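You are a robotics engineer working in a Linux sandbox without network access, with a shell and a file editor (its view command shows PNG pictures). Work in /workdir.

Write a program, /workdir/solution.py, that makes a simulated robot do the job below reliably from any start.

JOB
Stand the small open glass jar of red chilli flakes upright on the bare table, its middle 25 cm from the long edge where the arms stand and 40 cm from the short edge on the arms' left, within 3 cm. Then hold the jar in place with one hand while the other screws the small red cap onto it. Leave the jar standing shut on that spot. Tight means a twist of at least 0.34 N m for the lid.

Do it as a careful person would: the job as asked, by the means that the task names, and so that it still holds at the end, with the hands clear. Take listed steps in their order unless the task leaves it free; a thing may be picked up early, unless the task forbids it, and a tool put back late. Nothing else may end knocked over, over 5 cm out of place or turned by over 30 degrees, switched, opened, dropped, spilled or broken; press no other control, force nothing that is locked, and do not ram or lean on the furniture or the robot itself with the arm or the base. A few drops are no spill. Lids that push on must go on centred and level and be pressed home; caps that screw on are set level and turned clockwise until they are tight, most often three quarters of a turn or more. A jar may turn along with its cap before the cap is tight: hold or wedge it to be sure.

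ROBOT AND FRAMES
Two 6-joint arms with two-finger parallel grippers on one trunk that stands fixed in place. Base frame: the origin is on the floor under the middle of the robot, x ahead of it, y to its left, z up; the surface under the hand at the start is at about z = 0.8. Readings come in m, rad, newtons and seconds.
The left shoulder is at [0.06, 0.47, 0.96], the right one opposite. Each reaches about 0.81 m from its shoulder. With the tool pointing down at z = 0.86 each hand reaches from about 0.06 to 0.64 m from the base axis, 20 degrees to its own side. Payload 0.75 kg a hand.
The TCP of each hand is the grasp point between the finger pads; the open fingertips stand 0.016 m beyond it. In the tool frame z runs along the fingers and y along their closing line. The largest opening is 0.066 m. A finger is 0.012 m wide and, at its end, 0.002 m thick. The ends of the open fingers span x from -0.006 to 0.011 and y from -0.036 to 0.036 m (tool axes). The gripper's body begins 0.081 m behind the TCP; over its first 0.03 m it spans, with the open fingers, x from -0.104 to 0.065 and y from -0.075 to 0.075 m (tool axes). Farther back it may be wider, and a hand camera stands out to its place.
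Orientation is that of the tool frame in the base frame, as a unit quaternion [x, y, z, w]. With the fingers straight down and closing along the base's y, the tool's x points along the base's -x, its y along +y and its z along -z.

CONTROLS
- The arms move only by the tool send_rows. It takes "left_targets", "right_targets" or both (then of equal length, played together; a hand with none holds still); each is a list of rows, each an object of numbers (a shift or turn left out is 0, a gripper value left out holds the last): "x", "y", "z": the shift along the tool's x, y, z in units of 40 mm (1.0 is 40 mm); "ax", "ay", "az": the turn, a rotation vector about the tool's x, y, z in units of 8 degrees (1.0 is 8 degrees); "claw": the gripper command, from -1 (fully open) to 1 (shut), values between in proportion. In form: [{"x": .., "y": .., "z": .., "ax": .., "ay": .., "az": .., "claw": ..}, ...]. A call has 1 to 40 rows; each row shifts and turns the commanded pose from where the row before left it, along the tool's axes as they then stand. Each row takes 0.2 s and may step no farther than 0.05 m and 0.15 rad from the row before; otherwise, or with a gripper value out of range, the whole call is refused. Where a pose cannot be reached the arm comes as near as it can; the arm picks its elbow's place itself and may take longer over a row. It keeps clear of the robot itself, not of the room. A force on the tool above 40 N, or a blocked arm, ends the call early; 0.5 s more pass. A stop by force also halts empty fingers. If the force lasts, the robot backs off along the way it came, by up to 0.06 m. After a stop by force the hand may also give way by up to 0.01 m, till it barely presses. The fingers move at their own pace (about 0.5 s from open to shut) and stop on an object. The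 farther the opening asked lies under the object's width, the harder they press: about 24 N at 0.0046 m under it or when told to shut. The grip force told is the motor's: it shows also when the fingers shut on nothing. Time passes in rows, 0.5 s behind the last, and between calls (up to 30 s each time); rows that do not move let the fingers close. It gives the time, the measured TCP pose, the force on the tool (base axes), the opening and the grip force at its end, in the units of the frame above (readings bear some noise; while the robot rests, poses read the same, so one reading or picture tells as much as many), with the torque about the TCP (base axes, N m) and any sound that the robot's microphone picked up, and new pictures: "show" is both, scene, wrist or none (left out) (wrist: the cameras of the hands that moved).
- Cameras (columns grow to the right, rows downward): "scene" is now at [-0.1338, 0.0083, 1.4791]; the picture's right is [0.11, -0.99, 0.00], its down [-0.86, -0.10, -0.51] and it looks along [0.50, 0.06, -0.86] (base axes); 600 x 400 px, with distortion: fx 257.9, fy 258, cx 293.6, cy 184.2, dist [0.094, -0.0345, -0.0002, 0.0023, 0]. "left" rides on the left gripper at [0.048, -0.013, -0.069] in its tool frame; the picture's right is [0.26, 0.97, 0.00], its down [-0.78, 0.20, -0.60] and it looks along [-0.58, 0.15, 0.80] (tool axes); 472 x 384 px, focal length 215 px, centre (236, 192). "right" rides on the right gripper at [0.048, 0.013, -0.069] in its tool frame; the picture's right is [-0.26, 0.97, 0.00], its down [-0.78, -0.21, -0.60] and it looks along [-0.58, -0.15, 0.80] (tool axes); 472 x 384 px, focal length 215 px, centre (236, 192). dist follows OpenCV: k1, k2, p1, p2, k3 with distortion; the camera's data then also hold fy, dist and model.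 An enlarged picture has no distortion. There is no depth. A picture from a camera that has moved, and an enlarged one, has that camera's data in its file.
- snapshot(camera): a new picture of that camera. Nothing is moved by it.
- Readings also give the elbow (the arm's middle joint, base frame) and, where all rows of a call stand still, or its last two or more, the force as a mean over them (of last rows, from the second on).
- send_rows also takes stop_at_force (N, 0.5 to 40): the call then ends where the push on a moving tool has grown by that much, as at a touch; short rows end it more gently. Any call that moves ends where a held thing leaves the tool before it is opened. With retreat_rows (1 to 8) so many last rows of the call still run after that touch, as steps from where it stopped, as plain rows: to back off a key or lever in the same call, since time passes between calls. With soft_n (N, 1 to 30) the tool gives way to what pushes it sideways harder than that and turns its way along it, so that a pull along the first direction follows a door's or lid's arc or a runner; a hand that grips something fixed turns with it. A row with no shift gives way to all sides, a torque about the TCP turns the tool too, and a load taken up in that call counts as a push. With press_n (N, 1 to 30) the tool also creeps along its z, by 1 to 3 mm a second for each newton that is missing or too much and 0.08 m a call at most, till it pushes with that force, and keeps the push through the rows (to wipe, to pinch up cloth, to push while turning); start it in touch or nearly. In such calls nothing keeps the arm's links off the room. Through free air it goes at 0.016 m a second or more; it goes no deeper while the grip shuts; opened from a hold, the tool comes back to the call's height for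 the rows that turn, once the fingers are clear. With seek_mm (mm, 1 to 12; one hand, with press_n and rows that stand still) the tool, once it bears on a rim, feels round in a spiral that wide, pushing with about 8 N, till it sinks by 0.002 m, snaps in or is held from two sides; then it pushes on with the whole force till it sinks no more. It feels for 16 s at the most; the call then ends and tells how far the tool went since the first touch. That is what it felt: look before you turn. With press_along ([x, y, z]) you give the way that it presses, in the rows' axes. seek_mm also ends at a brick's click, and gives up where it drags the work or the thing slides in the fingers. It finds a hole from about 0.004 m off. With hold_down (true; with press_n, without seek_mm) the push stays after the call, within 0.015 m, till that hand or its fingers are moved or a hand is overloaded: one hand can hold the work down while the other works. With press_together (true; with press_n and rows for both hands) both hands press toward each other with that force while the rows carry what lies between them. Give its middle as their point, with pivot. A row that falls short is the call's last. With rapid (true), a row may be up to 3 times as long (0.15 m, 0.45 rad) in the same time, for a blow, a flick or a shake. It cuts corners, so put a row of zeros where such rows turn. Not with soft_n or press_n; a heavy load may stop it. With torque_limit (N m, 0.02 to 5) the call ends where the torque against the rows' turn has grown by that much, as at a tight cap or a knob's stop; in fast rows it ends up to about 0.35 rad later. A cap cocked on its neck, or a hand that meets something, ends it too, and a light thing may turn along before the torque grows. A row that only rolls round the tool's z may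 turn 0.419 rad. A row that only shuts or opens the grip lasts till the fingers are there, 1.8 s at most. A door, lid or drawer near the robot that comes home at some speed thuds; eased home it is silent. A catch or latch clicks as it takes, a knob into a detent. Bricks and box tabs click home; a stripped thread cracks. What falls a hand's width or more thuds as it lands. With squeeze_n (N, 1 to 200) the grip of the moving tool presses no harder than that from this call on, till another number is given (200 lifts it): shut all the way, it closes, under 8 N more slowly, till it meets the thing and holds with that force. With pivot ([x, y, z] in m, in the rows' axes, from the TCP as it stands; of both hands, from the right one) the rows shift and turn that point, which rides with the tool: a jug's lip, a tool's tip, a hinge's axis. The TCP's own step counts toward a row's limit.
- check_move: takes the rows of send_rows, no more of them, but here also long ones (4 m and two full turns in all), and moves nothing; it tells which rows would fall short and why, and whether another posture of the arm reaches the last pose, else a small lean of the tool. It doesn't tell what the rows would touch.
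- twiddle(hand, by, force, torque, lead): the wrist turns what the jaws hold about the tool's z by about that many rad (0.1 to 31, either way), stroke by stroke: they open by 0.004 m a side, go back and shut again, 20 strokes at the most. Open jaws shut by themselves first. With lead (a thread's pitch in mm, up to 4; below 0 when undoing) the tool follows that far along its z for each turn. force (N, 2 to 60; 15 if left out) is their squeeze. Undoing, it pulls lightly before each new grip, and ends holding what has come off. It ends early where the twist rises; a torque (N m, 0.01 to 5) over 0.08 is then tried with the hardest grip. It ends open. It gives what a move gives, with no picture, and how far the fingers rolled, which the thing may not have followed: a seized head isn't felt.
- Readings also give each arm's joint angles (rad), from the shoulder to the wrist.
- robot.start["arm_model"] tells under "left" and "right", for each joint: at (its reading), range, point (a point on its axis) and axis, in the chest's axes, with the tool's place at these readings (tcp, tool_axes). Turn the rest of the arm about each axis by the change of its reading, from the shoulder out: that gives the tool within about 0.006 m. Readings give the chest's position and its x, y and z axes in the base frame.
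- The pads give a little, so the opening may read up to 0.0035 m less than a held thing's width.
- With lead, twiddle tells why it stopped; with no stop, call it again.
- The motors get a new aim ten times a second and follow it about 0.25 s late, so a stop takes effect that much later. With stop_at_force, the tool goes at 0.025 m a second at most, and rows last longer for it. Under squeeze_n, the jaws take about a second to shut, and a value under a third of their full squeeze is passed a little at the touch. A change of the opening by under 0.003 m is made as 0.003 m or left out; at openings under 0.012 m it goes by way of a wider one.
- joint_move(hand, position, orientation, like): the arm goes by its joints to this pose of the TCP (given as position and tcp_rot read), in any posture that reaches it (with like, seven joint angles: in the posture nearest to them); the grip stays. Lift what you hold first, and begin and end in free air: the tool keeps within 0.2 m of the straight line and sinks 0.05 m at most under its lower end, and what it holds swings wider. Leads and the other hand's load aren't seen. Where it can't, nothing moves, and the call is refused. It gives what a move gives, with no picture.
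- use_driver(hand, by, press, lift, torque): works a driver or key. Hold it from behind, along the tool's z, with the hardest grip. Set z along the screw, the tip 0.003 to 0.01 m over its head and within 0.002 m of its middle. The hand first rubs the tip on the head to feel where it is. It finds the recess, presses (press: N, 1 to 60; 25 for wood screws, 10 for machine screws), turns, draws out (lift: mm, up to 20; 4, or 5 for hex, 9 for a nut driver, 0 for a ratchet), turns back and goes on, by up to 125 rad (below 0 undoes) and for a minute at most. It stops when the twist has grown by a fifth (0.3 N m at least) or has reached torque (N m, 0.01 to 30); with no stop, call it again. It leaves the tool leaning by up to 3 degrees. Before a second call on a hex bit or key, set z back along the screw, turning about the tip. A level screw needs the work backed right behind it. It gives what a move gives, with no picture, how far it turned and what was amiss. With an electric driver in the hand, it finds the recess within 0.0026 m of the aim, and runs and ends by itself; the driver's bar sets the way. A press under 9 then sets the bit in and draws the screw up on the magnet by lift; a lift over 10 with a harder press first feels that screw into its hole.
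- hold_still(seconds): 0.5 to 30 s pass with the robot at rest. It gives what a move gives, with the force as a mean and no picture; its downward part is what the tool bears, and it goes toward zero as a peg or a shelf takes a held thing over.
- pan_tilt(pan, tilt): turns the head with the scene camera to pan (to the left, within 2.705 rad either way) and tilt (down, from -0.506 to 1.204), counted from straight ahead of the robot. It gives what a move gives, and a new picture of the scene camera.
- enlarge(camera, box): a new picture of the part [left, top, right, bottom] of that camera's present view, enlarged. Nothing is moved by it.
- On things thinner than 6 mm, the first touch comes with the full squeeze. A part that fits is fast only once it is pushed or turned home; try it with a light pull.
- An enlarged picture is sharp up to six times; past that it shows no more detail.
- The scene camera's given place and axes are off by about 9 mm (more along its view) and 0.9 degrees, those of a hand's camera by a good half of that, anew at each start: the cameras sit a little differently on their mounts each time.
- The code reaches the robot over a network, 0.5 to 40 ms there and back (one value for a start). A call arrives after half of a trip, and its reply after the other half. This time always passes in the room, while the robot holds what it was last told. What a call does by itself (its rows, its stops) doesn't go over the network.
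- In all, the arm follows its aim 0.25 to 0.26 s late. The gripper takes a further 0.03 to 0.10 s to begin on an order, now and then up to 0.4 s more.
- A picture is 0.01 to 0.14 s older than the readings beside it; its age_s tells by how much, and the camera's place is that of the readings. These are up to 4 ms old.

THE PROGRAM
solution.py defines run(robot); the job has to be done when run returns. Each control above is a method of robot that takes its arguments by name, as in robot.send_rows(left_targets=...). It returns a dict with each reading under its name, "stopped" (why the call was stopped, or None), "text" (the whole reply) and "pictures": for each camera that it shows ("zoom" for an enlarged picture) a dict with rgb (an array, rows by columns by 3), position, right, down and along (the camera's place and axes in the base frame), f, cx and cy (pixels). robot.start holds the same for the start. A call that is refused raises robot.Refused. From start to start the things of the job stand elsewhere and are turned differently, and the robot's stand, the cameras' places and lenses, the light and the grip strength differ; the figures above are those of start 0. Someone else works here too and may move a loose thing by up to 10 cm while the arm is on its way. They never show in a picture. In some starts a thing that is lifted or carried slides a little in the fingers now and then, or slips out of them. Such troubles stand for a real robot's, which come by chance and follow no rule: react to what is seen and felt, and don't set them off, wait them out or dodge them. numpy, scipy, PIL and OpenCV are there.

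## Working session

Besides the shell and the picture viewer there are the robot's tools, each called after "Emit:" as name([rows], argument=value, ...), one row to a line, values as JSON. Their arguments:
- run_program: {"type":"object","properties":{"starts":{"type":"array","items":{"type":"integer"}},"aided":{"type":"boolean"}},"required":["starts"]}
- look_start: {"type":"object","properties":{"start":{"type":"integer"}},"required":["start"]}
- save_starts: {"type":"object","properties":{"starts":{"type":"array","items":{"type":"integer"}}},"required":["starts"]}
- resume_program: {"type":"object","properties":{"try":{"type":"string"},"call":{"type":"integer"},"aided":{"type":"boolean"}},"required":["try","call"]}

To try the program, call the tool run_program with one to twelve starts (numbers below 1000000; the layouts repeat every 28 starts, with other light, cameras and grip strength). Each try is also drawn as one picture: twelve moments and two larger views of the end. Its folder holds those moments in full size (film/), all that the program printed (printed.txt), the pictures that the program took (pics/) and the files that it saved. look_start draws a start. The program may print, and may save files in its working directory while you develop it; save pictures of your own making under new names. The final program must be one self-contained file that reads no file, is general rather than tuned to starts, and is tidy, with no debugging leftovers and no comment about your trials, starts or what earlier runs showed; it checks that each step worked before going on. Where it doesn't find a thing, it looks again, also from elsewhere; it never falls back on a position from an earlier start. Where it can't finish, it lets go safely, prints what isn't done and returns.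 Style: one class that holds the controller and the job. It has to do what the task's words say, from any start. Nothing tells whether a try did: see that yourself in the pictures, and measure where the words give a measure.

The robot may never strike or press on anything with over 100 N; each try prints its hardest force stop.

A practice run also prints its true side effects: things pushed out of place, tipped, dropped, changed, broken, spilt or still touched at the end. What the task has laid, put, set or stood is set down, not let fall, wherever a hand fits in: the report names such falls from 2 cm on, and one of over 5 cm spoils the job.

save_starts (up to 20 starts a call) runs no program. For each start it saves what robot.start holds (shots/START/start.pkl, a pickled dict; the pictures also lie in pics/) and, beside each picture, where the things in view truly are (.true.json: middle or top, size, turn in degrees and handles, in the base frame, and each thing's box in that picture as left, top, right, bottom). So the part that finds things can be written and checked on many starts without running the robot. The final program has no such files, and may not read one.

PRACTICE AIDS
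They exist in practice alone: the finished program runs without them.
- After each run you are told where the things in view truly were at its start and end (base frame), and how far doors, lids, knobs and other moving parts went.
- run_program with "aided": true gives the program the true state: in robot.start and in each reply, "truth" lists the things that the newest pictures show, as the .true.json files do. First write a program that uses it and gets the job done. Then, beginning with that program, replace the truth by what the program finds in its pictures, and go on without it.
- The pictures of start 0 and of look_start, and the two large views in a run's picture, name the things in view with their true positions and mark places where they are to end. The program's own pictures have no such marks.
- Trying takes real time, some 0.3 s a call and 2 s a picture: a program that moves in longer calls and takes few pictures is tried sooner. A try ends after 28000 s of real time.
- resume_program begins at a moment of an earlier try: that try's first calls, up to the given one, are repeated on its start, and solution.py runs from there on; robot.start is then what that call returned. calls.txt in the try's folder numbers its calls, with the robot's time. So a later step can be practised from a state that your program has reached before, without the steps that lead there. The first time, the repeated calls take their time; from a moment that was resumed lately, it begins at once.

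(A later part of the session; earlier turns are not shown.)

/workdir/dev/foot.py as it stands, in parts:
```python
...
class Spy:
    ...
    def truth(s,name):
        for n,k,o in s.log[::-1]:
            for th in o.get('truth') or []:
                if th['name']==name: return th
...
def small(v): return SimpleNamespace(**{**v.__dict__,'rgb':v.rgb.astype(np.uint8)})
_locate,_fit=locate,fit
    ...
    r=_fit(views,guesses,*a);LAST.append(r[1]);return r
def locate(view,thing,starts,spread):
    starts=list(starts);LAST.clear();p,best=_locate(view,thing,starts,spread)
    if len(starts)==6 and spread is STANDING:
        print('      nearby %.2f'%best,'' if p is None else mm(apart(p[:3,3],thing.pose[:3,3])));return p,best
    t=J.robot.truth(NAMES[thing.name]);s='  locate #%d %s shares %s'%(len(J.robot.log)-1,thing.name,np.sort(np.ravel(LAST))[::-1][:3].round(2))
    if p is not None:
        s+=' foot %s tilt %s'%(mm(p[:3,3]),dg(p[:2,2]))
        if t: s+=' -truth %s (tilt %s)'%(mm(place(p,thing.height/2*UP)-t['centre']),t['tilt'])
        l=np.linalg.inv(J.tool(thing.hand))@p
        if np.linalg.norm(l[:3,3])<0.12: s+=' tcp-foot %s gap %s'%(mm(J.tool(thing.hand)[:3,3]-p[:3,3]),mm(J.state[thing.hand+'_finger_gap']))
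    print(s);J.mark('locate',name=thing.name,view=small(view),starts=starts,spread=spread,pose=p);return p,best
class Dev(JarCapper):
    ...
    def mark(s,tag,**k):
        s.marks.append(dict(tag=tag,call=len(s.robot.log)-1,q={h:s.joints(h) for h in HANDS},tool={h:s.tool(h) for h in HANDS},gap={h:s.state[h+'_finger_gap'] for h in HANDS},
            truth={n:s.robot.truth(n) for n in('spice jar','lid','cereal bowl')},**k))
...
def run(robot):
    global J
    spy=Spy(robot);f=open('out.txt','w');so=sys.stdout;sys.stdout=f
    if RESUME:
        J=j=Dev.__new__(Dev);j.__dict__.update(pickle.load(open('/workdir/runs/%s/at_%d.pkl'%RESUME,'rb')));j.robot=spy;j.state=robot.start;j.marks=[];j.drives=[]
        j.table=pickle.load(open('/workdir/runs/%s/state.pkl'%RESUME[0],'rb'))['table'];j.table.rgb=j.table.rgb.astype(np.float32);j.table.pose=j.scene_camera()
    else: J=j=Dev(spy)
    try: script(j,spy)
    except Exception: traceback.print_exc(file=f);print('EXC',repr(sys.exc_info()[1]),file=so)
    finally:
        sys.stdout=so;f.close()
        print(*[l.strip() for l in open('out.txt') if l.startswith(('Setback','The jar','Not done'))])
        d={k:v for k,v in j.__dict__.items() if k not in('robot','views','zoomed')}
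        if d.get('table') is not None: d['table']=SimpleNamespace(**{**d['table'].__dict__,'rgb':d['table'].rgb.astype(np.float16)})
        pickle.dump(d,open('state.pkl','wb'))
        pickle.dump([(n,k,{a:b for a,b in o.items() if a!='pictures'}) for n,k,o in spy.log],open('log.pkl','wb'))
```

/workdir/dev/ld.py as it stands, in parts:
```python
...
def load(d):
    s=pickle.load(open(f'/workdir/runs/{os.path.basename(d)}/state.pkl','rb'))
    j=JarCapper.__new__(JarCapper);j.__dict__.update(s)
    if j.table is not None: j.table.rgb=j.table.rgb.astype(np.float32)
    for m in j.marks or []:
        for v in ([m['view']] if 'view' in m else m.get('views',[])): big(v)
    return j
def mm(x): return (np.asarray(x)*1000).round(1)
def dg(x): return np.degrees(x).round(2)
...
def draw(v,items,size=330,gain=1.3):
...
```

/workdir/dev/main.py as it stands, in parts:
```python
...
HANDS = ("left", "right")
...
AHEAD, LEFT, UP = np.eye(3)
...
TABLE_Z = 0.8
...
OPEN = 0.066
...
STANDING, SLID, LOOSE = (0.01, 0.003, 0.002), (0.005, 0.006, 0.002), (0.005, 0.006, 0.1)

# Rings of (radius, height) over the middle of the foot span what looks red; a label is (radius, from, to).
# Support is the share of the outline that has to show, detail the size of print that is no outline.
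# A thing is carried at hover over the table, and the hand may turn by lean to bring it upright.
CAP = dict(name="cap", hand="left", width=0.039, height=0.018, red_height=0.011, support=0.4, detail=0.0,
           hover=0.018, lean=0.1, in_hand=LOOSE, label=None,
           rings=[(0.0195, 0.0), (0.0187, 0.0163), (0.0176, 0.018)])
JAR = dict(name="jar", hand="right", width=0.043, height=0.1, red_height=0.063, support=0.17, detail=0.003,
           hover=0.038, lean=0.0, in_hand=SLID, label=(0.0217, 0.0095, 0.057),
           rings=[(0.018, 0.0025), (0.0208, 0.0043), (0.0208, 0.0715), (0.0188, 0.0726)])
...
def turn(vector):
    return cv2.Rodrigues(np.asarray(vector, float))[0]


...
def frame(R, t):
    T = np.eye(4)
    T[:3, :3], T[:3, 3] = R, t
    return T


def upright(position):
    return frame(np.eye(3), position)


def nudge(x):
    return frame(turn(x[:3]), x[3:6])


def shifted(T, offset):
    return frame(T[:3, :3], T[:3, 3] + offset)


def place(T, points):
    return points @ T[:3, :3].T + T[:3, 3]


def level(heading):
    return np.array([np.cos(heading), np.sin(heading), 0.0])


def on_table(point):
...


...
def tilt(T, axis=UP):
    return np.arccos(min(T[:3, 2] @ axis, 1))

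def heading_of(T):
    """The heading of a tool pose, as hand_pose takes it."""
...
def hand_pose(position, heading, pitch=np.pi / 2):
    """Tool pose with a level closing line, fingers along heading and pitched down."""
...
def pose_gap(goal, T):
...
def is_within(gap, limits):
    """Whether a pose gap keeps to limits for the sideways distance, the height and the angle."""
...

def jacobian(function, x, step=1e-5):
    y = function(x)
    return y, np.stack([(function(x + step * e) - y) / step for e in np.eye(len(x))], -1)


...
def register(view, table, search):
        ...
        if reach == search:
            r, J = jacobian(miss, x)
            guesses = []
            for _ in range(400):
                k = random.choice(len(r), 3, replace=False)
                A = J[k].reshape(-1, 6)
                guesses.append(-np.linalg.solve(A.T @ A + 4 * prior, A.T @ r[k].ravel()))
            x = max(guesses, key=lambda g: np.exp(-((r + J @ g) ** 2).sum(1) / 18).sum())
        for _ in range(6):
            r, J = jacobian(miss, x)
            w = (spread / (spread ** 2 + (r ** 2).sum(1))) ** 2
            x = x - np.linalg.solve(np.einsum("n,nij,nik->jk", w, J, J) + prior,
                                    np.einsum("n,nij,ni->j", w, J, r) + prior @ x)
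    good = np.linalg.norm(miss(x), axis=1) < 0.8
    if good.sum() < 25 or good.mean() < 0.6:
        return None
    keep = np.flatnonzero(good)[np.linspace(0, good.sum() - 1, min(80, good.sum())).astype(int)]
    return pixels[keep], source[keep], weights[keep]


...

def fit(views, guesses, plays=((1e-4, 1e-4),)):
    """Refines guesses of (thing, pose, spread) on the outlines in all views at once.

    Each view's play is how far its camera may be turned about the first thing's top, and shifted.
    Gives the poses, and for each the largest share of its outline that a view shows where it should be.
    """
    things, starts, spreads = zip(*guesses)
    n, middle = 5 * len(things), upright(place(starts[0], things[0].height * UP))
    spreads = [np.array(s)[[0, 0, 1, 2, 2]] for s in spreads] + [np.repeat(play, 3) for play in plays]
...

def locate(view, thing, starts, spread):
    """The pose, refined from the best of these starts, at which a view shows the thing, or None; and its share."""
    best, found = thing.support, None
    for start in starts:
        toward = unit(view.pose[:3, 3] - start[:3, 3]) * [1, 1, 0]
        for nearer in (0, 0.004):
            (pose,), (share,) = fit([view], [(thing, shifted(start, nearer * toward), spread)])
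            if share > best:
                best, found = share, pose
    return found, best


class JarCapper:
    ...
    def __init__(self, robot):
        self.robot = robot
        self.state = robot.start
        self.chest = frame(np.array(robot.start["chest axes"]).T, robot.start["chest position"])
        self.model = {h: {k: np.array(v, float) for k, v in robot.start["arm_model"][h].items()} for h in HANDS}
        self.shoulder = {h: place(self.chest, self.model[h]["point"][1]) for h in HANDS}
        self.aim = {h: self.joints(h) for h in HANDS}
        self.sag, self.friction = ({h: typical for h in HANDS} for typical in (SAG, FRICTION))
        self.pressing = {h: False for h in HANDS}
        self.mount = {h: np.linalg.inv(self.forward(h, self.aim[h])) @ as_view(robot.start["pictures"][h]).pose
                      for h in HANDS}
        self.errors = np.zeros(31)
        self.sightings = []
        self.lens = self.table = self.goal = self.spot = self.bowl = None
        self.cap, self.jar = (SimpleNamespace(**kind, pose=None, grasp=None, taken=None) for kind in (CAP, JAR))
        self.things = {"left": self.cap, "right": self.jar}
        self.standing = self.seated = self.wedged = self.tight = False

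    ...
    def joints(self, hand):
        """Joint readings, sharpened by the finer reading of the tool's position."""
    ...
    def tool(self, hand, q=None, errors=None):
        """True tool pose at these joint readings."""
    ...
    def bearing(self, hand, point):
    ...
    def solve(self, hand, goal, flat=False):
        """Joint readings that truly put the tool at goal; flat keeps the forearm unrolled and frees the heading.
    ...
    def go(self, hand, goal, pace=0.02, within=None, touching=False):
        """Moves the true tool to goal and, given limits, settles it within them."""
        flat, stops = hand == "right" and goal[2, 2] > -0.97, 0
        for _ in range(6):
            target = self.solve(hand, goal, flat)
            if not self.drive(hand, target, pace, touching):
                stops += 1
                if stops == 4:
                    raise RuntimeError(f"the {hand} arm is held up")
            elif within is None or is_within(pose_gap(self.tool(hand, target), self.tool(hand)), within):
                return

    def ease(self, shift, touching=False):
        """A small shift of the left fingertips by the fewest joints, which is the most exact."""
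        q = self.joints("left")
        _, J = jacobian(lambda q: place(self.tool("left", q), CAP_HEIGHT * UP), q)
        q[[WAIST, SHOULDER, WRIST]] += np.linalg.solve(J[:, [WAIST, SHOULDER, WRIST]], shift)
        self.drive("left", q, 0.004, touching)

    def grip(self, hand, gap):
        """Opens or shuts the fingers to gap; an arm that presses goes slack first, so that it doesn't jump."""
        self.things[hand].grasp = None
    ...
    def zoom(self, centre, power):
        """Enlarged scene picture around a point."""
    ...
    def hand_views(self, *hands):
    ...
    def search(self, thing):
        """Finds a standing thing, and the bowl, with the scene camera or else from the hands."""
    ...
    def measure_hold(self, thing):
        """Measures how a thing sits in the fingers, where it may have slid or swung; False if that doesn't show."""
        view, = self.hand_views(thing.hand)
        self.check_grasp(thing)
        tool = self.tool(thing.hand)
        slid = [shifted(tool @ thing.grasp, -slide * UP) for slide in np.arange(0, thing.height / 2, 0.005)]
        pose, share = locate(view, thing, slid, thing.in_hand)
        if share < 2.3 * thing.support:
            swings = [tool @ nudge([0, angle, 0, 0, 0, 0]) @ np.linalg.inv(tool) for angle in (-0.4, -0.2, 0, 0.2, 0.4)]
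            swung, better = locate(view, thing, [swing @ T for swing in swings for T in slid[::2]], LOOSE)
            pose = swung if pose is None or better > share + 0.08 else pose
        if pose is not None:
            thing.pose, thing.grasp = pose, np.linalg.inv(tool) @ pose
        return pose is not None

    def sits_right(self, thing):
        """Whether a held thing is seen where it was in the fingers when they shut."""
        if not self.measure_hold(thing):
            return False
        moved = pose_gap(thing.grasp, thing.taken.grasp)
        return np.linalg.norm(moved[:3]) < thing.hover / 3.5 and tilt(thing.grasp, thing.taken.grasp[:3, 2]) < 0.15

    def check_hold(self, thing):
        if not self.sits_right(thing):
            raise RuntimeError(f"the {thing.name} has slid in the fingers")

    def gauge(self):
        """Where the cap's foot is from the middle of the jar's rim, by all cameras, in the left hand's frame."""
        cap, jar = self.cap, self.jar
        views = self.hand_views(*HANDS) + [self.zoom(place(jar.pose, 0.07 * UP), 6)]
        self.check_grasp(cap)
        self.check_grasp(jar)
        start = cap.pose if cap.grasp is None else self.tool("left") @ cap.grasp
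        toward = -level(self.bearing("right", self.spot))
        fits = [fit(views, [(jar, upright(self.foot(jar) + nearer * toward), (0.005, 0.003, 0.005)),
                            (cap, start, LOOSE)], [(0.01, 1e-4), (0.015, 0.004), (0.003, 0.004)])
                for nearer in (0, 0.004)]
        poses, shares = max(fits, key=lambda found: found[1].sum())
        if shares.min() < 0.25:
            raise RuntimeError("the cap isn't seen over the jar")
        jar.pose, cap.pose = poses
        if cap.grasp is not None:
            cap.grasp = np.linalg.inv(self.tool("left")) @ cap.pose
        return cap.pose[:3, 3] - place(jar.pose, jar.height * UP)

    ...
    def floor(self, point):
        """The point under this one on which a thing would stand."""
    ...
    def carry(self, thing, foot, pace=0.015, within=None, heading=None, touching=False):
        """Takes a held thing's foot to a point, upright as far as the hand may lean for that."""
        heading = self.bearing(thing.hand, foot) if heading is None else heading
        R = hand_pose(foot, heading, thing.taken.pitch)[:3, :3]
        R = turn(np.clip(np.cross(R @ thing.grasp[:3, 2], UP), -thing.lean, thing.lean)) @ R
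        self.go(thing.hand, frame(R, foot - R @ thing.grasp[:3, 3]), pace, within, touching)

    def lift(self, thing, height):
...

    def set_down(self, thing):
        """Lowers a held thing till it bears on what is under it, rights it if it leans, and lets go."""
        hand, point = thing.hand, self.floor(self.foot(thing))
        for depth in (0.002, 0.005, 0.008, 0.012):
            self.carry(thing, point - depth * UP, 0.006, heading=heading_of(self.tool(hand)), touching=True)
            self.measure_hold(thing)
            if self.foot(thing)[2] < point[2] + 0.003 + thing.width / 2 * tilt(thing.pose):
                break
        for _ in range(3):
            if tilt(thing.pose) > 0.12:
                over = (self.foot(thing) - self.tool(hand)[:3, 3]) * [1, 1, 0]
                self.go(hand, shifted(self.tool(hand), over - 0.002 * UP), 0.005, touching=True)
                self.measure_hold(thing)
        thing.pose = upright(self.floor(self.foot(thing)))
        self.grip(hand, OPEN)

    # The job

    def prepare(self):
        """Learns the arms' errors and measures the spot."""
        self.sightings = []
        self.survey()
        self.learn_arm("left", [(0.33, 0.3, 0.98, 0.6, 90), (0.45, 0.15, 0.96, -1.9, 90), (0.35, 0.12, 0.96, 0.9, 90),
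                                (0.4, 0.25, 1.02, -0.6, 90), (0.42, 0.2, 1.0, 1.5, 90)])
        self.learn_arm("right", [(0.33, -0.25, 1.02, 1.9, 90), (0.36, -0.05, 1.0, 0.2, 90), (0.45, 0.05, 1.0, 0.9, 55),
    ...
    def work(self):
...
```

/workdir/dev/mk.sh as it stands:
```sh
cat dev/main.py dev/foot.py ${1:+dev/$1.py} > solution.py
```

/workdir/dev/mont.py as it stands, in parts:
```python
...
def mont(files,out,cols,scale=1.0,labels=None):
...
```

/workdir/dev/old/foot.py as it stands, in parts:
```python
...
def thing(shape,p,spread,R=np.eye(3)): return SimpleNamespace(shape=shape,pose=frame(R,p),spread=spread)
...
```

```bash
cd /workdir; python3 - <<'EOF'
import cv2,numpy as np,json,glob
T=[]
F=[f for f in sorted(glob.glob('runs/036_start1018/pics/*_right.png')) if 92<int(f.split('/')[-1][:3])<125][:12]
for f in F:
    im=cv2.imread(f);d=json.load(open(f[:-3]+'json'));n=f.split('/')[-1][:3]
    print(n,np.round(d.get('position'),3),np.round(d.get('along'),2))
    im=cv2.resize(im,(283,230));cv2.putText(im,n,(4,18),0,0.6,(0,255,255),2);T.append(im)
T+=[T[0]*0]*(12-len(T))
cv2.imwrite('dev/o.png',np.vstack([np.hstack(T[i:i+4]) for i in (0,4,8)]))
import re
R=[]
for d in sorted(glob.glob('runs/0[23][3-7]_*'))+sorted(glob.glob('runs/032_*')):
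    try: t=open(d+'/out.txt').read()
    except: continue
    if '== shut cap' not in t: continue
    s=t.split('== shut cap')[0].split('== take_cap')[-1]
    rows=re.findall(r'drive #\d+ l send at \[(.*?)\] miss \[(.*?)\] \S+ F \[(.*?)\]',s)
    rows=[(float(a.split()[2]),float(b.split()[2]),float(c.split(',')[2])) for a,b,c in rows if float(a.split()[2])<835]
    if rows: R.append((max(r[2] for r in rows),d[5:],rows))
R.sort(reverse=True)
print(len(R),np.percentile([r[0] for r in R],[10,50,75,90]))
for r in R[:14]: print(r[1],' '.join('%.1f/%.1f/%.0f'%x for x in r[2][:8]))
EOF
```

```text
093 [ 0.418 -0.02   0.846] [0.75 0.57 0.34]
096 [ 0.42  -0.019  0.829] [0.75 0.57 0.35]
098 [ 0.42  -0.018  0.83 ] [0.75 0.56 0.35]
100 [ 0.418 -0.02   0.861] [0.75 0.57 0.34]
104 [0.431 0.004 0.872] [0.74 0.56 0.36]
107 [0.437 0.011 0.868] [0.73 0.55 0.4 ]
109 [0.438 0.011 0.868] [0.73 0.55 0.41]
112 [0.438 0.01  0.867] [0.73 0.55 0.41]
114 [0.438 0.01  0.867] [0.73 0.55 0.41]
117 [0.451 0.027 0.879] [0.72 0.54 0.43]
119 [0.464 0.044 0.891] [0.72 0.53 0.45]
122 [0.478 0.063 0.904] [0.71 0.53 0.47]
67 [ 4.9   5.7   7.25 12.84]
037_start1021 821.5/-3.0/12 821.4/-2.9/11 821.7/-3.1/16 821.7/-3.1/15 821.6/-3.0/15 821.6/-3.0/20 821.5/-3.0/19 821.5/-2.9/19
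024_start20 821.3/-3.2/12 821.3/-3.2/14 821.3/-3.2/13 821.4/-3.2/18 821.4/-3.2/15 821.4/-3.5/16 821.3/-3.5/16 821.3/-3.5/18
024_start12 821.3/-3.2/12 821.2/-3.1/7 821.2/-3.1/10 821.2/-3.1/13 821.4/-3.4/17 821.4/-3.3/14 821.4/-3.3/15 821.4/-3.3/17
023_start19 822.4/-4.6/14 822.4/-4.6/17 822.5/-4.6/13 822.5/-4.6/14 822.5/-4.6/13 822.5/-4.4/16 822.5/-4.5/14 822.5/-4.5/13
024_start24 820.5/-2.1/11 820.5/-2.1/12 820.5/-2.1/12 820.4/-2.1/14 820.6/-2.2/13 820.4/-2.2/4 820.7/-2.5/14 820.6/-2.4/4
024_start11 819.1/-1.5/14 819.0/-1.3/12 818.9/-1.3/14 819.0/-1.3/12 818.9/-1.2/13
023_start18 819.5/-1.3/9 819.6/-1.4/12 819.8/-1.7/14 819.9/-1.7/12 819.8/-1.6/13
025_start32 819.2/-0.1/8 818.9/0.1/11 818.8/0.2/12 818.8/0.2/11 818.8/0.2/9 818.8/0.2/10
035_start64 820.1/-1.8/12 820.0/-1.8/9 820.0/-1.8/5 820.0/-1.8/2 820.8/-2.6/0 819.9/-1.7/7 819.9/-1.8/2 820.1/-2.0/1
032_start48 817.9/0.2/11
027_start41 819.1/0.1/10 819.2/0.0/1 819.2/-0.0/1
032_start51 816.9/1.8/10 818.9/-0.2/-1
027_start32 819.7/-0.8/9
024_start23 819.7/-0.4/6 818.5/0.9/7 818.3/1.0/8 818.3/1.0/6 818.3/1.0/8
```

View /workdir/dev/o.png

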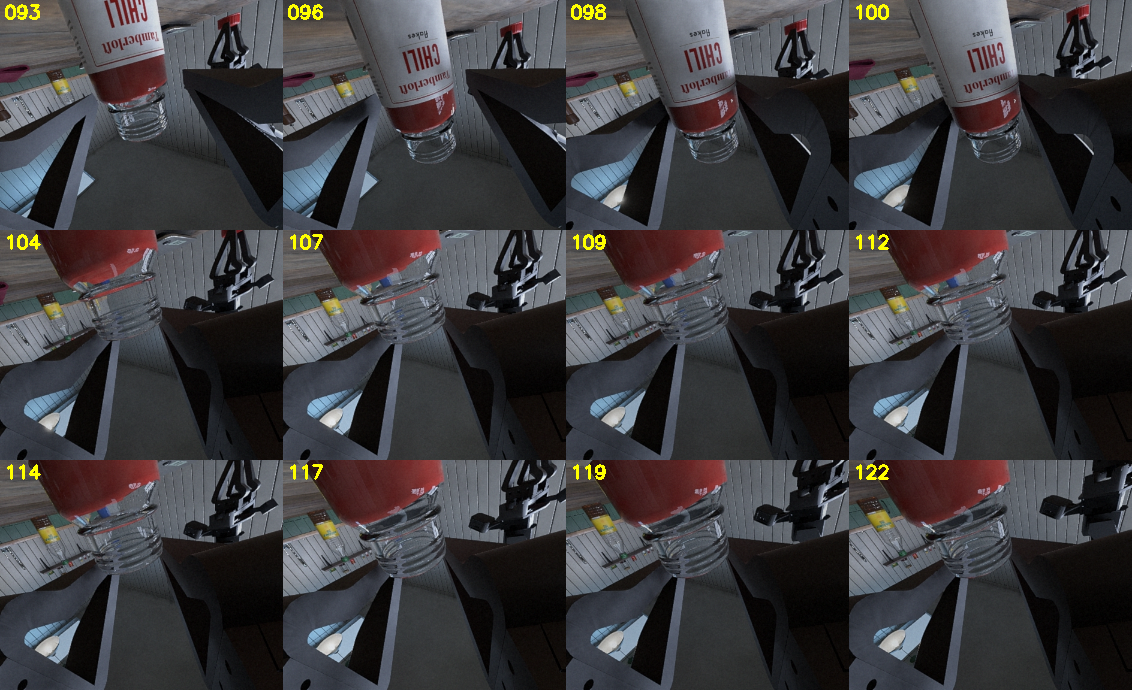

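```bash
cd /workdir/dev; cat > slid.py <<'EOF'
import glob,re,pickle,numpy as np
for d in sorted(glob.glob('/workdir/runs/0[23][3-7]_*'))+sorted(glob.glob('/workdir/runs/032_*')):
    try: T=open(d+'/out.txt').read().split('\n')
    except: continue
    L=None
    for i,l in enumerate(T):
        if l.startswith(('Setback: the jar has slid','Setback: the jar slipped')):
            if L is None: L=pickle.load(open(d+'/log.pkl','rb'))
            st=[x for x in T[:i] if x.startswith('==') and x.split()[1] in('fetch_jar','shift_jar')][-1].split()[1][:5]
            c=int(re.search(r'#(\d+)',T[i+1]).group(1))
            s=''
            for k in range(c,c+16):
                n,a,o=L[k];t={x['name']:x for x in o.get('truth') or []}.get('spice jar')
                if o.get('right_finger_gap',0)>0.06: break
                if t and a.get('show'): s+=' | #%d gap %.0f z %.0f tilt %d'%(k,o['right_finger_gap']*1e3,t['centre'][2]*1e3-850,t['tilt'])
                if o.get('stopped'): s+=' STOP'
            m=[x for x in T[:i] if 'locate' in x][-1]
            print(d.split('/')[-1].replace('start',''),st,'out' if 'slipped' in l else '',re.search(r'shares \[(\S+)',m).group(1),s)
EOF
python3 slid.py
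```

```text
023_6 shift  0.46  | #90 gap 33 z 1 tilt 5 | #92 gap 33 z 1 tilt 4
024_10 fetch  0.4  | #61 gap 42 z 8 tilt 0 | #63 gap 42 z 8 tilt 1
024_11 fetch  0.4  | #64 gap 42 z 23 tilt 1 | #66 gap 42 z 9 tilt 1
024_23 shift  0.47  | #80 gap 32 z 0 tilt 1 | #82 gap 32 z 0 tilt 2
024_23 shift  0.44  | #106 gap 30 z 1 tilt 6 | #108 gap 30 z 1 tilt 6
024_24 shift  0.42  | #92 gap 32 z 0 tilt 0 | #94 gap 32 z 0 tilt 1
024_25 shift  0.51  | #81 gap 32 z 0 tilt 2 | #83 gap 32 z 1 tilt 2
024_26 shift  0.46  | #85 gap 31 z 0 tilt 1 | #87 gap 31 z 0 tilt 1
024_9 fetch  0.43  | #58 gap 40 z 8 tilt 0 | #60 gap 40 z 8 tilt 0
024_9 shift  0.45  | #107 gap 30 z 2 tilt 1 | #109 gap 30 z 2 tilt 1 | #111 gap 30 z 5 tilt 1 | #113 gap 30 z 2 tilt 2 | #115 gap 30 z 0 tilt 1
025_29 fetch  0.42  | #60 gap 41 z 9 tilt 1 | #62 gap 41 z 9 tilt 2
025_29 fetch  0.44  | #85 gap 41 z 12 tilt 1 | #87 gap 41 z 8 tilt 2
025_32 shift  0.48  | #86 gap 29 z 1 tilt 2 | #88 gap 29 z 6 tilt 1 | #90 gap 29 z 5 tilt 1 | #92 gap 29 z 0 tilt 1
025_38 fetch  0.4  | #59 gap 42 z 18 tilt 1 | #61 gap 42 z 8 tilt 1
025_38 fetch  0.45  | #88 gap 41 z 17 tilt 0 | #90 gap 41 z 8 tilt 1
025_38 shift  0.52  | #207 gap 41 z 0 tilt 0 | #209 gap 41 z 0 tilt 1
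025_38 shift  0.52  | #232 gap 41 z 0 tilt 0 | #234 gap 41 z 1 tilt 1
025_38 shift  0.51  | #317 gap 41 z 0 tilt 1 | #319 gap 41 z 1 tilt 3
027_32 shift  0.47  | #80 gap 35 z 1 tilt 4 | #82 gap 35 z 1 tilt 3
027_32 shift  0.47  | #109 gap 29 z 0 tilt 1 | #111 gap 29 z 0 tilt 1
027_33 fetch  0.44  | #63 gap 41 z 8 tilt 0 | #65 gap 41 z 8 tilt 1
027_38 fetch  0.44  | #60 gap 42 z 9 tilt 0 | #62 gap 42 z 8 tilt 0
027_38 fetch  0.41  | #85 gap 42 z 11 tilt 1 | #87 gap 42 z 9 tilt 2
027_41 fetch  0.41  | #114 gap 42 z 16 tilt 0 | #116 gap 42 z 9 tilt 1
027_42 fetch  0.5  | #60 gap 42 z 9 tilt 1 | #62 gap 42 z 8 tilt 1
027_42 fetch  0.54  | #88 gap 42 z 20 tilt 1 | #90 gap 42 z 8 tilt 0
027_43 shift  0.46  | #79 gap 32 z 1 tilt 2 | #81 gap 32 z 1 tilt 3
035_63 fetch  0.44  | #80 gap 42 z 21 tilt 0 | #82 gap 42 z 8 tilt 1
035_66 shift  0.36  | #110 gap 31 z 2 tilt 8 | #112 gap 31 z 2 tilt 10 | #114 gap 31 z 2 tilt 10 | #116 gap 31 z 2 tilt 10 | #118 gap 31 z 2 tilt 10
037_1014 fetch out 0.56  STOP | #61 gap 0 z 8 tilt 0
037_1021 fetch  0.5  | #80 gap 42 z 23 tilt 0 | #82 gap 42 z 8 tilt 1
037_1021 fetch  0.48  | #107 gap 41 z 25 tilt 1 | #109 gap 41 z 8 tilt 2
037_1021 fetch  0.43  | #132 gap 41 z 9 tilt 1 | #134 gap 41 z 8 tilt 0
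037_1021 shift  0.48  | #176 gap 32 z 0 tilt 1 | #178 gap 32 z 0 tilt 2
032_44 fetch  0.57  | #61 gap 41 z 9 tilt 1 | #63 gap 41 z 8 tilt 0 | #65 gap 41 z 9 tilt 5 | #67 gap 41 z 9 tilt 3
032_44 shift  0.45  | #112 gap 32 z 0 tilt 1 | #114 gap 32 z 0 tilt 2
032_45 shift  0.5  | #83 gap 32 z 0 tilt 1 | #85 gap 32 z 0 tilt 1
032_52 shift  0.52  | #78 gap 32 z 0 tilt 0 | #80 gap 32 z 0 tilt 1
```

```bash
cd /workdir; grep -h "== bring_cap" runs/037_start1014/out.txt runs/037_start1018/out.txt; cat > dev/s15.py <<'EOF'

RESUME=('037_start1014',int(__import__('re').search(r'== bring_cap #(\d+)',open('/workdir/runs/037_start1014/out.txt').read()).group(1)))
def script(j,spy):
    for h in HANDS: j.aim[h]=j.joints(h)+j.sag[h]
    j.standing=False
    v,=j.hand_views('right');z=j.zoom(j.tool('right')[:3,3]-0.04*UP,6)
    j.mark('hang',views=[small(v),small(z)])
    print('Setback-info',spy.truth('spice jar'),j.tool('right')[:3,3],j.state['right_finger_gap'])
EOF
sh dev/mk.sh s15; sed -n 84,90p runs/036_start1018/calls.txt; ls runs/036_start1018/pics | grep -c png
```

```text
== bring_cap #125 t 171.8
== bring_cap #103 t 143.3
84 122.5 s send_rows
85 123.2 s send_rows
86 124.0 s send_rows
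87 127.7 s send_rows
88 128.4 s send_rows
89 131.7 s send_rows
90 132.5 s send_rows
138
```

Emit:
resume_program(try="036_start1014", call=81, aided=true)

```text
start 1014: the program ran to its end; ended at 120 s after 2 calls; force stops 0; side effects: spice chilli is still touched; spice chilli/cap is still touched; picture: runs/038_start1014/film.png
truly, at the start (base frame, m): spice jar middle [0.44, -0.253, 0.858], turned -90.0 degrees; plank table top [0.82, -0.39, 0.8], turned -90.0 degrees; lid middle [0.4, 0.07, 0.809], turned -90.0 degrees; cereal bowl middle [0.44, -0.253, 0.834], turned -90.0 degrees; onion piece middle [0.69, -0.282, 0.82], turned 49.0 degrees
truly, at the end (base frame, m): spice jar middle [0.467, 0.077, 0.852], turned -73.0 degrees; plank table top [0.82, -0.39, 0.8], turned -90.0 degrees; lid middle [0.453, 0.371, 0.833], turned -90.0 degrees; kitchen scale tare button middle [0.574, 0.34, 0.819], slid to -0.0 (shut 0.0, open 0.002); kitchen scale middle [0.66, 0.395, 0.809], turned -90.0 degrees; cereal bowl middle [0.44, -0.253, 0.834], turned -90.0 degrees; onion piece middle [0.719, -0.239, 0.82], turned -38.0 degrees; onion piece middle [0.708, -0.259, 0.82], turned 47.0 degrees; onion piece middle [0.736, -0.24, 0.82], turned -33.0 degrees; onion piece middle [0.731, -0.256, 0.82], turned -149.0 degrees; onion piece middle [0.756, -0.249, 0.821], turned -90.0 degrees
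truly, parts that move: kitchen scale tare button slides from 0 (shut) to 2 (open) mm: -0 at the start, -0 to -0 on the way, -0 at the end
Setback-info {'name': 'spice jar', 'centre': [0.467, 0.077, 0.852], 'size': [0.043, 0.043, 0.1], 'yaw': -73.0, 'tilt': 14, 'foot_top_z': [0.796, 0.908]} [0.4636 0.0783 0.9068] 0.0325
```

```bash
cd /workdir; sed -i 's/037_start1014/037_start1018/g' dev/s15.py; sh dev/mk.sh s15
```

```text
(no output)
```

Emit:
resume_program(try="036_start1018", call=86, aided=true)

```text
start 1018: the program ran to its end; ended at 125 s after 2 calls; force stops 0; side effects: spice chilli is still touched; spice chilli/cap is still touched; picture: runs/039_start1018/film.png
truly, at the start (base frame, m): spice jar middle [0.44, -0.236, 0.858], turned -90.0 degrees; plank table top [0.82, -0.39, 0.8], turned -90.0 degrees; lid middle [0.4, 0.07, 0.809], turned -90.0 degrees; cereal bowl middle [0.44, -0.236, 0.834], turned -90.0 degrees
truly, at the end (base frame, m): spice jar middle [0.461, 0.064, 0.851], turned -61.0 degrees; lid middle [0.457, 0.371, 0.836], turned -91.0 degrees; kitchen scale tare button middle [0.574, 0.34, 0.819], slid to -0.0 (shut 0.0, open 0.002); kitchen scale middle [0.66, 0.395, 0.809], turned -90.0 degrees; cereal bowl middle [0.44, -0.236, 0.834], turned -90.0 degrees; onion piece middle [0.708, -0.259, 0.82], turned 47.0 degrees
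truly, parts that move: kitchen scale tare button slides from 0 (shut) to 2 (open) mm: -0 at the start, -0 to -0 on the way, -0 at the end
Setback-info {'name': 'spice jar', 'centre': [0.461, 0.064, 0.851], 'size': [0.043, 0.043, 0.1], 'yaw': -61.0, 'tilt': 2, 'foot_top_z': [0.8, 0.902]} [0.4677 0.0759 0.91  ] 0.0279
```

```bash
cd /workdir/dev; cat > hang.py <<'EOF'
from ld import *
import time
ims=[]
for r in sys.argv[1:]:
    j=load(r)
    for m in [m for m in j.marks if m['tag']=='hang']:
        views=m['views'];tool=m['tool']['right'];t=m['truth']['spice jar']
        print(r,'truth',t['centre'],t['tilt'],'tcp',mm(tool[:3,3]))
        hanging=upright(on_table(tool[:3,3]))
        swings=[tool@nudge([0,a,0,0,0,0])@np.linalg.inv(tool) for a in (-0.4,-0.2,0,0.2,0.4)]
        res=[];t0=time.time()
        for a,sw in enumerate(swings):
            for back in (0,0.012):
              for up in (0,0.008):
                st=shifted(sw@hanging,-back*level(heading_of(tool))+up*UP)
                (p,),s=fit(views,[(jar,st,LOOSE)],[(1e-4,1e-4),(0.003,0.004)])
                (p1,),s1=fit(views[1:],[(jar,st,LOOSE)])
                res.append((s[0],p,s1[0],p1))
                print('  ',a,back,up,'both %.2f'%s[0],mm(place(p,0.05*UP)-t['centre']),dg(p[:2,2]),'| scene %.2f'%s1[0],mm(place(p1,0.05*UP)-t['centre']),dg(p1[:2,2]))
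        p=max(res,key=lambda r:r[0])[1];print(time.time()-t0)
        ims+=[draw(v,[(jar,p)]) for v in views]
mont(ims,'o.png',4,1,['']*len(ims))
EOF
python3 hang.py 038_start1014 039_start1018
```

```text
038_start1014 truth [0.467, 0.077, 0.852] 14 tcp [463.6  78.3 906.8]
   0 0 0 both 0.13 [ 7.4 21.   4.9] [-12.91 -17.31] | scene 0.08 [ 8.2 15.   0.4] [-13.02 -21.45]
   0 0 0.008 both 0.15 [ 7.4 21.4  8.9] [-13.66 -17.54] | scene 0.02 [11.2 17.9 11.4] [-11.   -19.41]
   0 0.012 0 both 0.16 [0.2 7.2 0.3] [-13.97 -20.45] | scene 0.11 [2.6 7.5 2.1] [-12.4  -19.88]
   0 0.012 0.008 both 0.15 [ 0.3  8.3 12.9] [-13.29 -18.69] | scene 0.10 [-0.3  7.   7.9] [-14.27 -19.9 ]
   1 0 0 both 0.18 [ 1.7 11.3  3.9] [-5.55 -8.86] | scene 0.07 [ 3.7  7.9 -1.1] [ -5.86 -10.88]
   1 0 0.008 both 0.15 [ 1.3 10.4  7.4] [-7.14 -8.93] | scene 0.08 [ 0.5 10.8  5.8] [ -8.26 -10.37]
   1 0.012 0 both 0.14 [-5.6 -2.6  0.3] [-6.05 -9.11] | scene 0.10 [-4.9 -2.3 -2.6] [ -6.55 -10.16]
   1 0.012 0.008 both 0.17 [-2.6  3.1  8.7] [-5.45 -6.8 ] | scene 0.05 [-7.5 -1.1  3.3] [ -7.3  -10.12]
   2 0 0 both 0.29 [-3.9  1.4  3.9] [2.19 3.66] | scene 0.16 [-2.7 -0.8 -1.9] [ 0.2  -0.09]
   2 0 0.008 both 0.29 [-3.8  1.5  4.1] [1.54 3.5 ] | scene 0.16 [-7.4 -1.9  2.7] [-2.2  -1.02]
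   2 0.012 0 both 0.29 [-5.4 -1.   2.5] [5.38 8.01] | scene 0.19 [-4.9 -3.6  1.4] [3.31 2.34]
   2 0.012 0.008 both 0.27 [-5.4 -1.1  3.1] [4.58 6.8 ] | scene 0.22 [-9.1 -2.2  6. ] [1.38 4.17]
   3 0 0 both 0.40 [-6.4 -2.3  1.3] [ 8.29 11.45] | scene 0.39 [-4.9  0.8  3.5] [ 8.44 11.53]
   3 0 0.008 both 0.39 [-6.7 -3.   1.5] [ 8.21 11.38] | scene 0.37 [-8.5  0.3  7.8] [ 8.   11.41]
   3 0.012 0 both 0.02 [-17.9 -16.3  -1.6] [ 5.51 10.49] | scene 0.02 [-18.2 -16.6  -1.8] [ 5.35 10.16]
   3 0.012 0.008 both 0.18 [-14.3 -18.    6.6] [ 6.73 10.39] | scene 0.02 [-17.5 -14.4   6.4] [ 5.81 11.51]
   4 0 0 both 0.31 [-14.1 -15.5   1.7] [14.08 18.42] | scene 0.03 [-14.7 -13.9   3. ] [13.13 19.95]
   4 0 0.008 both 0.03 [-18.  -12.9   9.1] [11.37 20.88] | scene 0.01 [-16.6 -15.1   9.8] [12.23 19.3 ]
   4 0.012 0 both 0.17 [-20.8 -27.3   5.6] [14.36 17.04] | scene 0.01 [-23.7 -23.9   1.4] [11.94 20.12]
   4 0.012 0.008 both 0.15 [-22.  -29.7   6.9] [13.41 15.89] | scene 0.01 [-21.8 -29.1  11.1] [13.09 17.07]
2.1103861331939697
039_start1018 truth [0.461, 0.064, 0.851] 2 tcp [467.7  75.9 910. ]
   0 0 0 both 0.11 [18.3 32.   3.6] [-13.75 -17.54] | scene 0.01 [20.3 31.4  3.9] [-12.79 -18.03]
   0 0 0.008 both 0.04 [17.2 30.5  9.2] [-14.64 -18.65] | scene 0.01 [20.7 32.6 12.6] [-12.73 -17.83]
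   0 0.012 0 both 0.11 [11.1 19.   3.5] [-14.05 -19.23] | scene 0.02 [11.5 18.7  1.7] [-13.8  -19.38]
   0 0.012 0.008 both 0.06 [11.6 20.8  9.1] [-14.19 -18.72] | scene 0.01 [13.2 21.2 11.7] [-12.93 -18.22]
   1 0 0 both 0.05 [13.4 23.8 -1.5] [-6.45 -8.35] | scene 0.01 [11.4 21.3 -1.2] [-8.11 -9.64]
   1 0 0.008 both 0.08 [12.5 22.2  5.9] [-7.45 -8.69] | scene 0.00 [13.6 21.7  8.2] [-6.56 -9.3 ]
   1 0.012 0 both 0.16 [ 6.3  6.1 -3.5] [-5.42 -9.34] | scene 0.12 [ 5.7  6.4 -2.2] [ -6.14 -12.53]
   1 0.012 0.008 both 0.11 [3.8 7.  4.9] [ -8.86 -12.58] | scene 0.11 [1.8 6.  4.1] [ -9.95 -12.92]
   2 0 0 both 0.42 [ 5.4  6.4 -3. ] [-0.37  0.95] | scene 0.40 [ 4.8  2.3 -3.9] [-0.51  0.77]
   2 0 0.008 both 0.40 [3.2 6.  2.1] [-0.72  0.87] | scene 0.20 [0.5 3.7 2.4] [-3.66 -5.47]
   2 0.012 0 both 0.41 [0.4 1.  1.2] [-0.69  0.98] | scene 0.41 [1.  1.8 0.5] [-0.62  1.01]
   2 0.012 0.008 both 0.41 [0.2 0.8 2.7] [-0.73  0.96] | scene 0.41 [-2.6  1.3  4.6] [-0.99  0.96]
   3 0 0 both 0.31 [-0.7  0.2  2.3] [3.79 3.91] | scene 0.24 [1.6 2.8 2.6] [6.55 6.89]
   3 0 0.008 both 0.24 [-0.   1.5  6.3] [6.43 7.11] | scene 0.22 [-2.5  2.8  7.1] [5.5  7.42]
   3 0.012 0 both 0.13 [-5.4 -3.1  3.1] [ 5.93 12.63] | scene 0.11 [-3.9 -2.3  2.7] [ 8.08 12.18]
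   3 0.012 0.008 both 0.14 [-8.3 -3.6  8.6] [ 4.72 11.76] | scene 0.13 [-7.8 -2.7  8.9] [ 4.85 12.73]
   4 0 0 both 0.08 [-6.7 -5.3  4.5] [12.32 19.  ] | scene 0.10 [-6.4 -4.3  4.3] [13.04 18.67]
   4 0 0.008 both 0.08 [-9.5 -5.5 10.3] [10.66 19.6 ] | scene 0.08 [-10.2  -5.2  10.2] [10.27 19.95]
   4 0.012 0 both 0.01 [-14.2 -15.6   3.3] [12.5  19.12] | scene 0.01 [-14.3 -15.3   3.2] [12.42 19.29]
   4 0.012 0.008 both 0.02 [-13.8 -15.5  12.1] [12.79 19.06] | scene 0.01 [-14.2 -16.5  11.4] [12.52 18.62]
2.4064126014709473
```

View /workdir/dev/o.png

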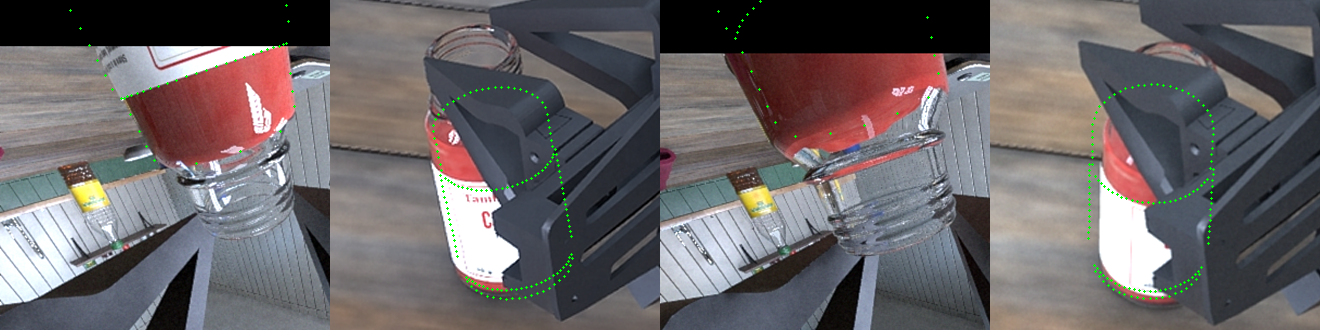

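```bash
cd /workdir; cp dev/main.py dev/old/main_g.py; python3 - <<'EOF'
p='dev/main.py'
s=open(p).read()
def rep(a,b):
    global s
    assert s.count(a)==1,a
    s=s.replace(a,b)
rep('''# A thing is carried at hover over the table, and the hand may turn by lean to bring it upright.
''','''# A thing is carried at hover over the table. If it leans by over lean[0], the hand rights it by up to lean[1].
''')
rep("hover=0.018, lean=0.1,","hover=0.018, lean=(0.0, 0.12),")
rep("hover=0.038, lean=0.0,","hover=0.038, lean=(0.06, 0.17),")
rep('''def locate(view, thing, starts, spread):
    """The pose, refined from the best of these starts, at which a view shows the thing, or None; and its share."""
    best, found = thing.support, None
''','''def locate(view, thing, starts, spread, *others):
    """The pose, refined from the best of these starts, at which the views show the thing, or None; and its share."""
    best, found = thing.support, None
    plays = [FIXED] + [SCENE_PLAY] * len(others)
''')
rep("fit([view], [(thing, shifted(start, nearer * toward), spread)])","fit([view, *others], [(thing, shifted(start, nearer * toward), spread)], plays)")
rep("def fit(views, guesses, plays=((1e-4, 1e-4),)):","def fit(views, guesses, plays):")
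rep("[(0.01, 1e-4), (0.015, 0.004), (0.003, 0.004)])","[(0.01, 1e-4), (0.015, 0.004), SCENE_PLAY])")
rep('''# Rings of (radius''','''# How far a camera may be turned and shifted in a fit.
FIXED, SCENE_PLAY = (1e-4, 1e-4), (0.003, 0.004)

# Rings of (radius''')
rep('''        tool = self.tool(thing.hand)
        slid = [shifted(tool @ thing.grasp, -slide * UP) for slide in np.arange(0, thing.height / 2, 0.005)]
        pose, share = locate(view, thing, slid, thing.in_hand)
        if share < 2.3 * thing.support:
            swings = [tool @ nudge([0, angle, 0, 0, 0, 0]) @ np.linalg.inv(tool) for angle in (-0.4, -0.2, 0, 0.2, 0.4)]
            swung, better = locate(view, thing, [swing @ T for swing in swings for T in slid[::2]], LOOSE)
            pose = swung if pose is None or better > share + 0.08 else pose
        if pose is not None:
            thing.pose, thing.grasp = pose, np.linalg.inv(tool) @ pose
        return pose is not None
''','''        tool = self.tool(thing.hand)
        if thing is self.jar and self.state["right_finger_gap"] < thing.taken.gap - 0.004:
            pose = self.hanging_jar(view, tool)
        else:
            slid = [shifted(tool @ thing.grasp, -slide * UP) for slide in np.arange(0, thing.height / 2, 0.005)]
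            pose, share = locate(view, thing, slid, thing.in_hand)
            if share < 2.3 * thing.support:
                leaning, better = locate(view, thing, swung(slid[::2], tool), LOOSE)
                pose = leaning if pose is None or better > share + 0.08 else pose
        if pose is not None:
            thing.pose, thing.grasp = pose, np.linalg.inv(tool) @ pose
        return pose is not None

    def hanging_jar(self, view, tool):
        """The jar's pose once it has slid down to its neck, where the hand's camera sees too little of it alone."""
        jar, grip = self.jar, tool[:3, 3]
        plumb = upright(np.maximum(grip - jar.height * UP, self.floor(grip)))
        starts = [shifted(plumb, rise * UP - back * level(heading_of(tool)))
                  for rise in (-0.008, 0, 0.008) for back in (0, 0.01)]
        pose, share = locate(view, jar, swung(starts, tool), LOOSE, self.zoom(grip - jar.height / 2 * UP, 6))
        return pose if share > 1.4 * jar.support else plumb
''')
rep('''def jacobian(function''','''def swung(poses, tool):
    """These poses of a held thing, each swung by a few angles about the fingers' closing line."""
    return [tool @ nudge([0, angle, 0, 0, 0, 0]) @ np.linalg.inv(tool) @ T
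            for angle in (-0.4, -0.2, 0, 0.2, 0.4) for T in poses]


def jacobian(function''')
rep('''        """Takes a held thing's foot to a point, upright as far as the hand may lean for that."""
        heading = self.bearing(thing.hand, foot) if heading is None else heading
        R = hand_pose(foot, heading, thing.taken.pitch)[:3, :3]
        R = turn(np.clip(np.cross(R @ thing.grasp[:3, 2], UP), -thing.lean, thing.lean)) @ R
        self.go(thing.hand, frame(R, foot - R @ thing.grasp[:3, 3]), pace, within, touching)
''','''        """Takes a held thing's foot to a point, upright as far as the hand may turn, else with its low edge there."""
        heading = self.bearing(thing.hand, foot) if heading is None else heading
        R = hand_pose(foot, heading, thing.taken.pitch)[:3, :3]
        axis = np.cross(R @ thing.grasp[:3, 2], UP)
        lean = np.linalg.norm(axis)
        if lean > thing.lean[0]:
            R = turn(axis * min(thing.lean[1] / lean, 1)) @ R
            foot = foot + thing.width / 2 * max(lean - thing.lean[1], 0) * UP
        self.go(thing.hand, frame(R, foot - R @ thing.grasp[:3, 3]), pace, within, touching)
''')
a=s.index('    def set_down(self, thing):');b=s.index('    # The job')
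s=s[:a]+'''    def set_down(self, thing):
        """Lowers a held thing straight down till it bears on what is under it, and lets go."""
        for depth in (0.002, 0.005, 0.008, 0.012):
            self.carry(thing, self.floor(self.foot(thing)) - depth * UP, 0.006,
                       heading=heading_of(self.tool(thing.hand)), touching=True)
            self.measure_hold(thing)
            point = self.floor(self.foot(thing))
            if self.foot(thing)[2] < point[2] + 0.003 + thing.width / 2 * tilt(thing.pose):
                break
        thing.pose = upright(point)
        self.grip(thing.hand, OPEN)

'''+s[b:]
rep('''        for _ in range(6):
            target = self.solve(hand, goal, flat)
''','''        for _ in range(6):
            if not touching:
                goal = shifted(goal, max(self.lowest - goal[2, 3], 0) * UP)
            start, target = self.tool(hand), self.solve(hand, goal, flat)
''')
rep('''            elif within is None or is_within(pose_gap(self.tool(hand, target), self.tool(hand)), within):
                return
''','''            elif within is None or is_within(pose_gap(self.tool(hand, target), self.tool(hand)), within):
                return
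            else:
                self.feel_table(hand, start, goal)

    def feel_table(self, hand, start, goal):
        """Notes how low the tool may go if its fingertips bear on the table: it is pushed up and hasn't sunk."""
        height = self.tool(hand)[2, 3]
        stalled = max(start[2, 3] - 0.0003, goal[2, 3] + 0.001) < height < TABLE_Z + 0.03
        if stalled and self.state[hand + "_wrist_force"][2] > 10:
            self.lowest = height + 0.0015
''')
rep('''        self.pressing = {h: False for h in HANDS}
''','''        self.pressing = {h: False for h in HANDS}
        self.lowest = TABLE_Z
''')
open(p,'w').write(s)
p='dev/foot.py'
s=open(p).read()
rep("def locate(view,thing,starts,spread):","def locate(view,thing,starts,spread,*o):")
rep("_locate(view,thing,starts,spread)","_locate(view,thing,starts,spread,*o)")
rep("J=j=Dev.__new__(Dev);","J=j=Dev.__new__(Dev);j.lowest=0.8;")
open(p,'w').write(s)
EOF
awk 'length>120' dev/main.py
cat > dev/s16.py <<'EOF'

RUN='037_start1014'
RESUME=(RUN,int(__import__('re').search(r'== bring_cap #(\d+)',open('/workdir/runs/%s/out.txt'%RUN).read()).group(1)))
def script(j,spy):
    for h in HANDS: j.aim[h]=j.joints(h)+j.sag[h]
    j.standing=False;j.cap.lean=CAP['lean'];j.jar.lean=JAR['lean']
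    j.measure_hold(j.cap);j.cap.taken.grasp=j.cap.grasp
    print('sits right',j.sits_right(j.jar))
    j.work()
EOF
sh dev/mk.sh s16; python3 -c "import ast;ast.parse(open('solution.py').read())"
```

```text
(no output)
```

Emit:
resume_program(try="036_start1014", call=81, aided=true)

```text
start 1014: the program ran to its end; ended at 325 s after 163 calls; force stops 0; side effects: none; picture: runs/040_start1014/film.png
truly, at the start (base frame, m): spice jar middle [0.44, -0.253, 0.858], turned -90.0 degrees; plank table top [0.82, -0.39, 0.8], turned -90.0 degrees; lid middle [0.4, 0.07, 0.809], turned -90.0 degrees; cereal bowl middle [0.44, -0.253, 0.834], turned -90.0 degrees; onion piece middle [0.69, -0.282, 0.82], turned 49.0 degrees
truly, at the end (base frame, m): spice jar middle [0.505, 0.143, 0.85], turned -68.0 degrees; plank table top [0.82, -0.39, 0.8], turned -90.0 degrees; cereal bowl middle [0.44, -0.253, 0.834], turned -90.0 degrees; kitchen scale tare button middle [0.574, 0.34, 0.819], slid to -0.0 (shut 0.0, open 0.002); lid middle [0.505, 0.143, 0.895], turned -3.0 degrees
truly, parts that move: kitchen scale tare button slides from 0 (shut) to 2 (open) mm: -0 at the start, -0 to -0 on the way, -0 at the end
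Setback: the jar has slid in the fingers. The jar stands shut on its spot.
```

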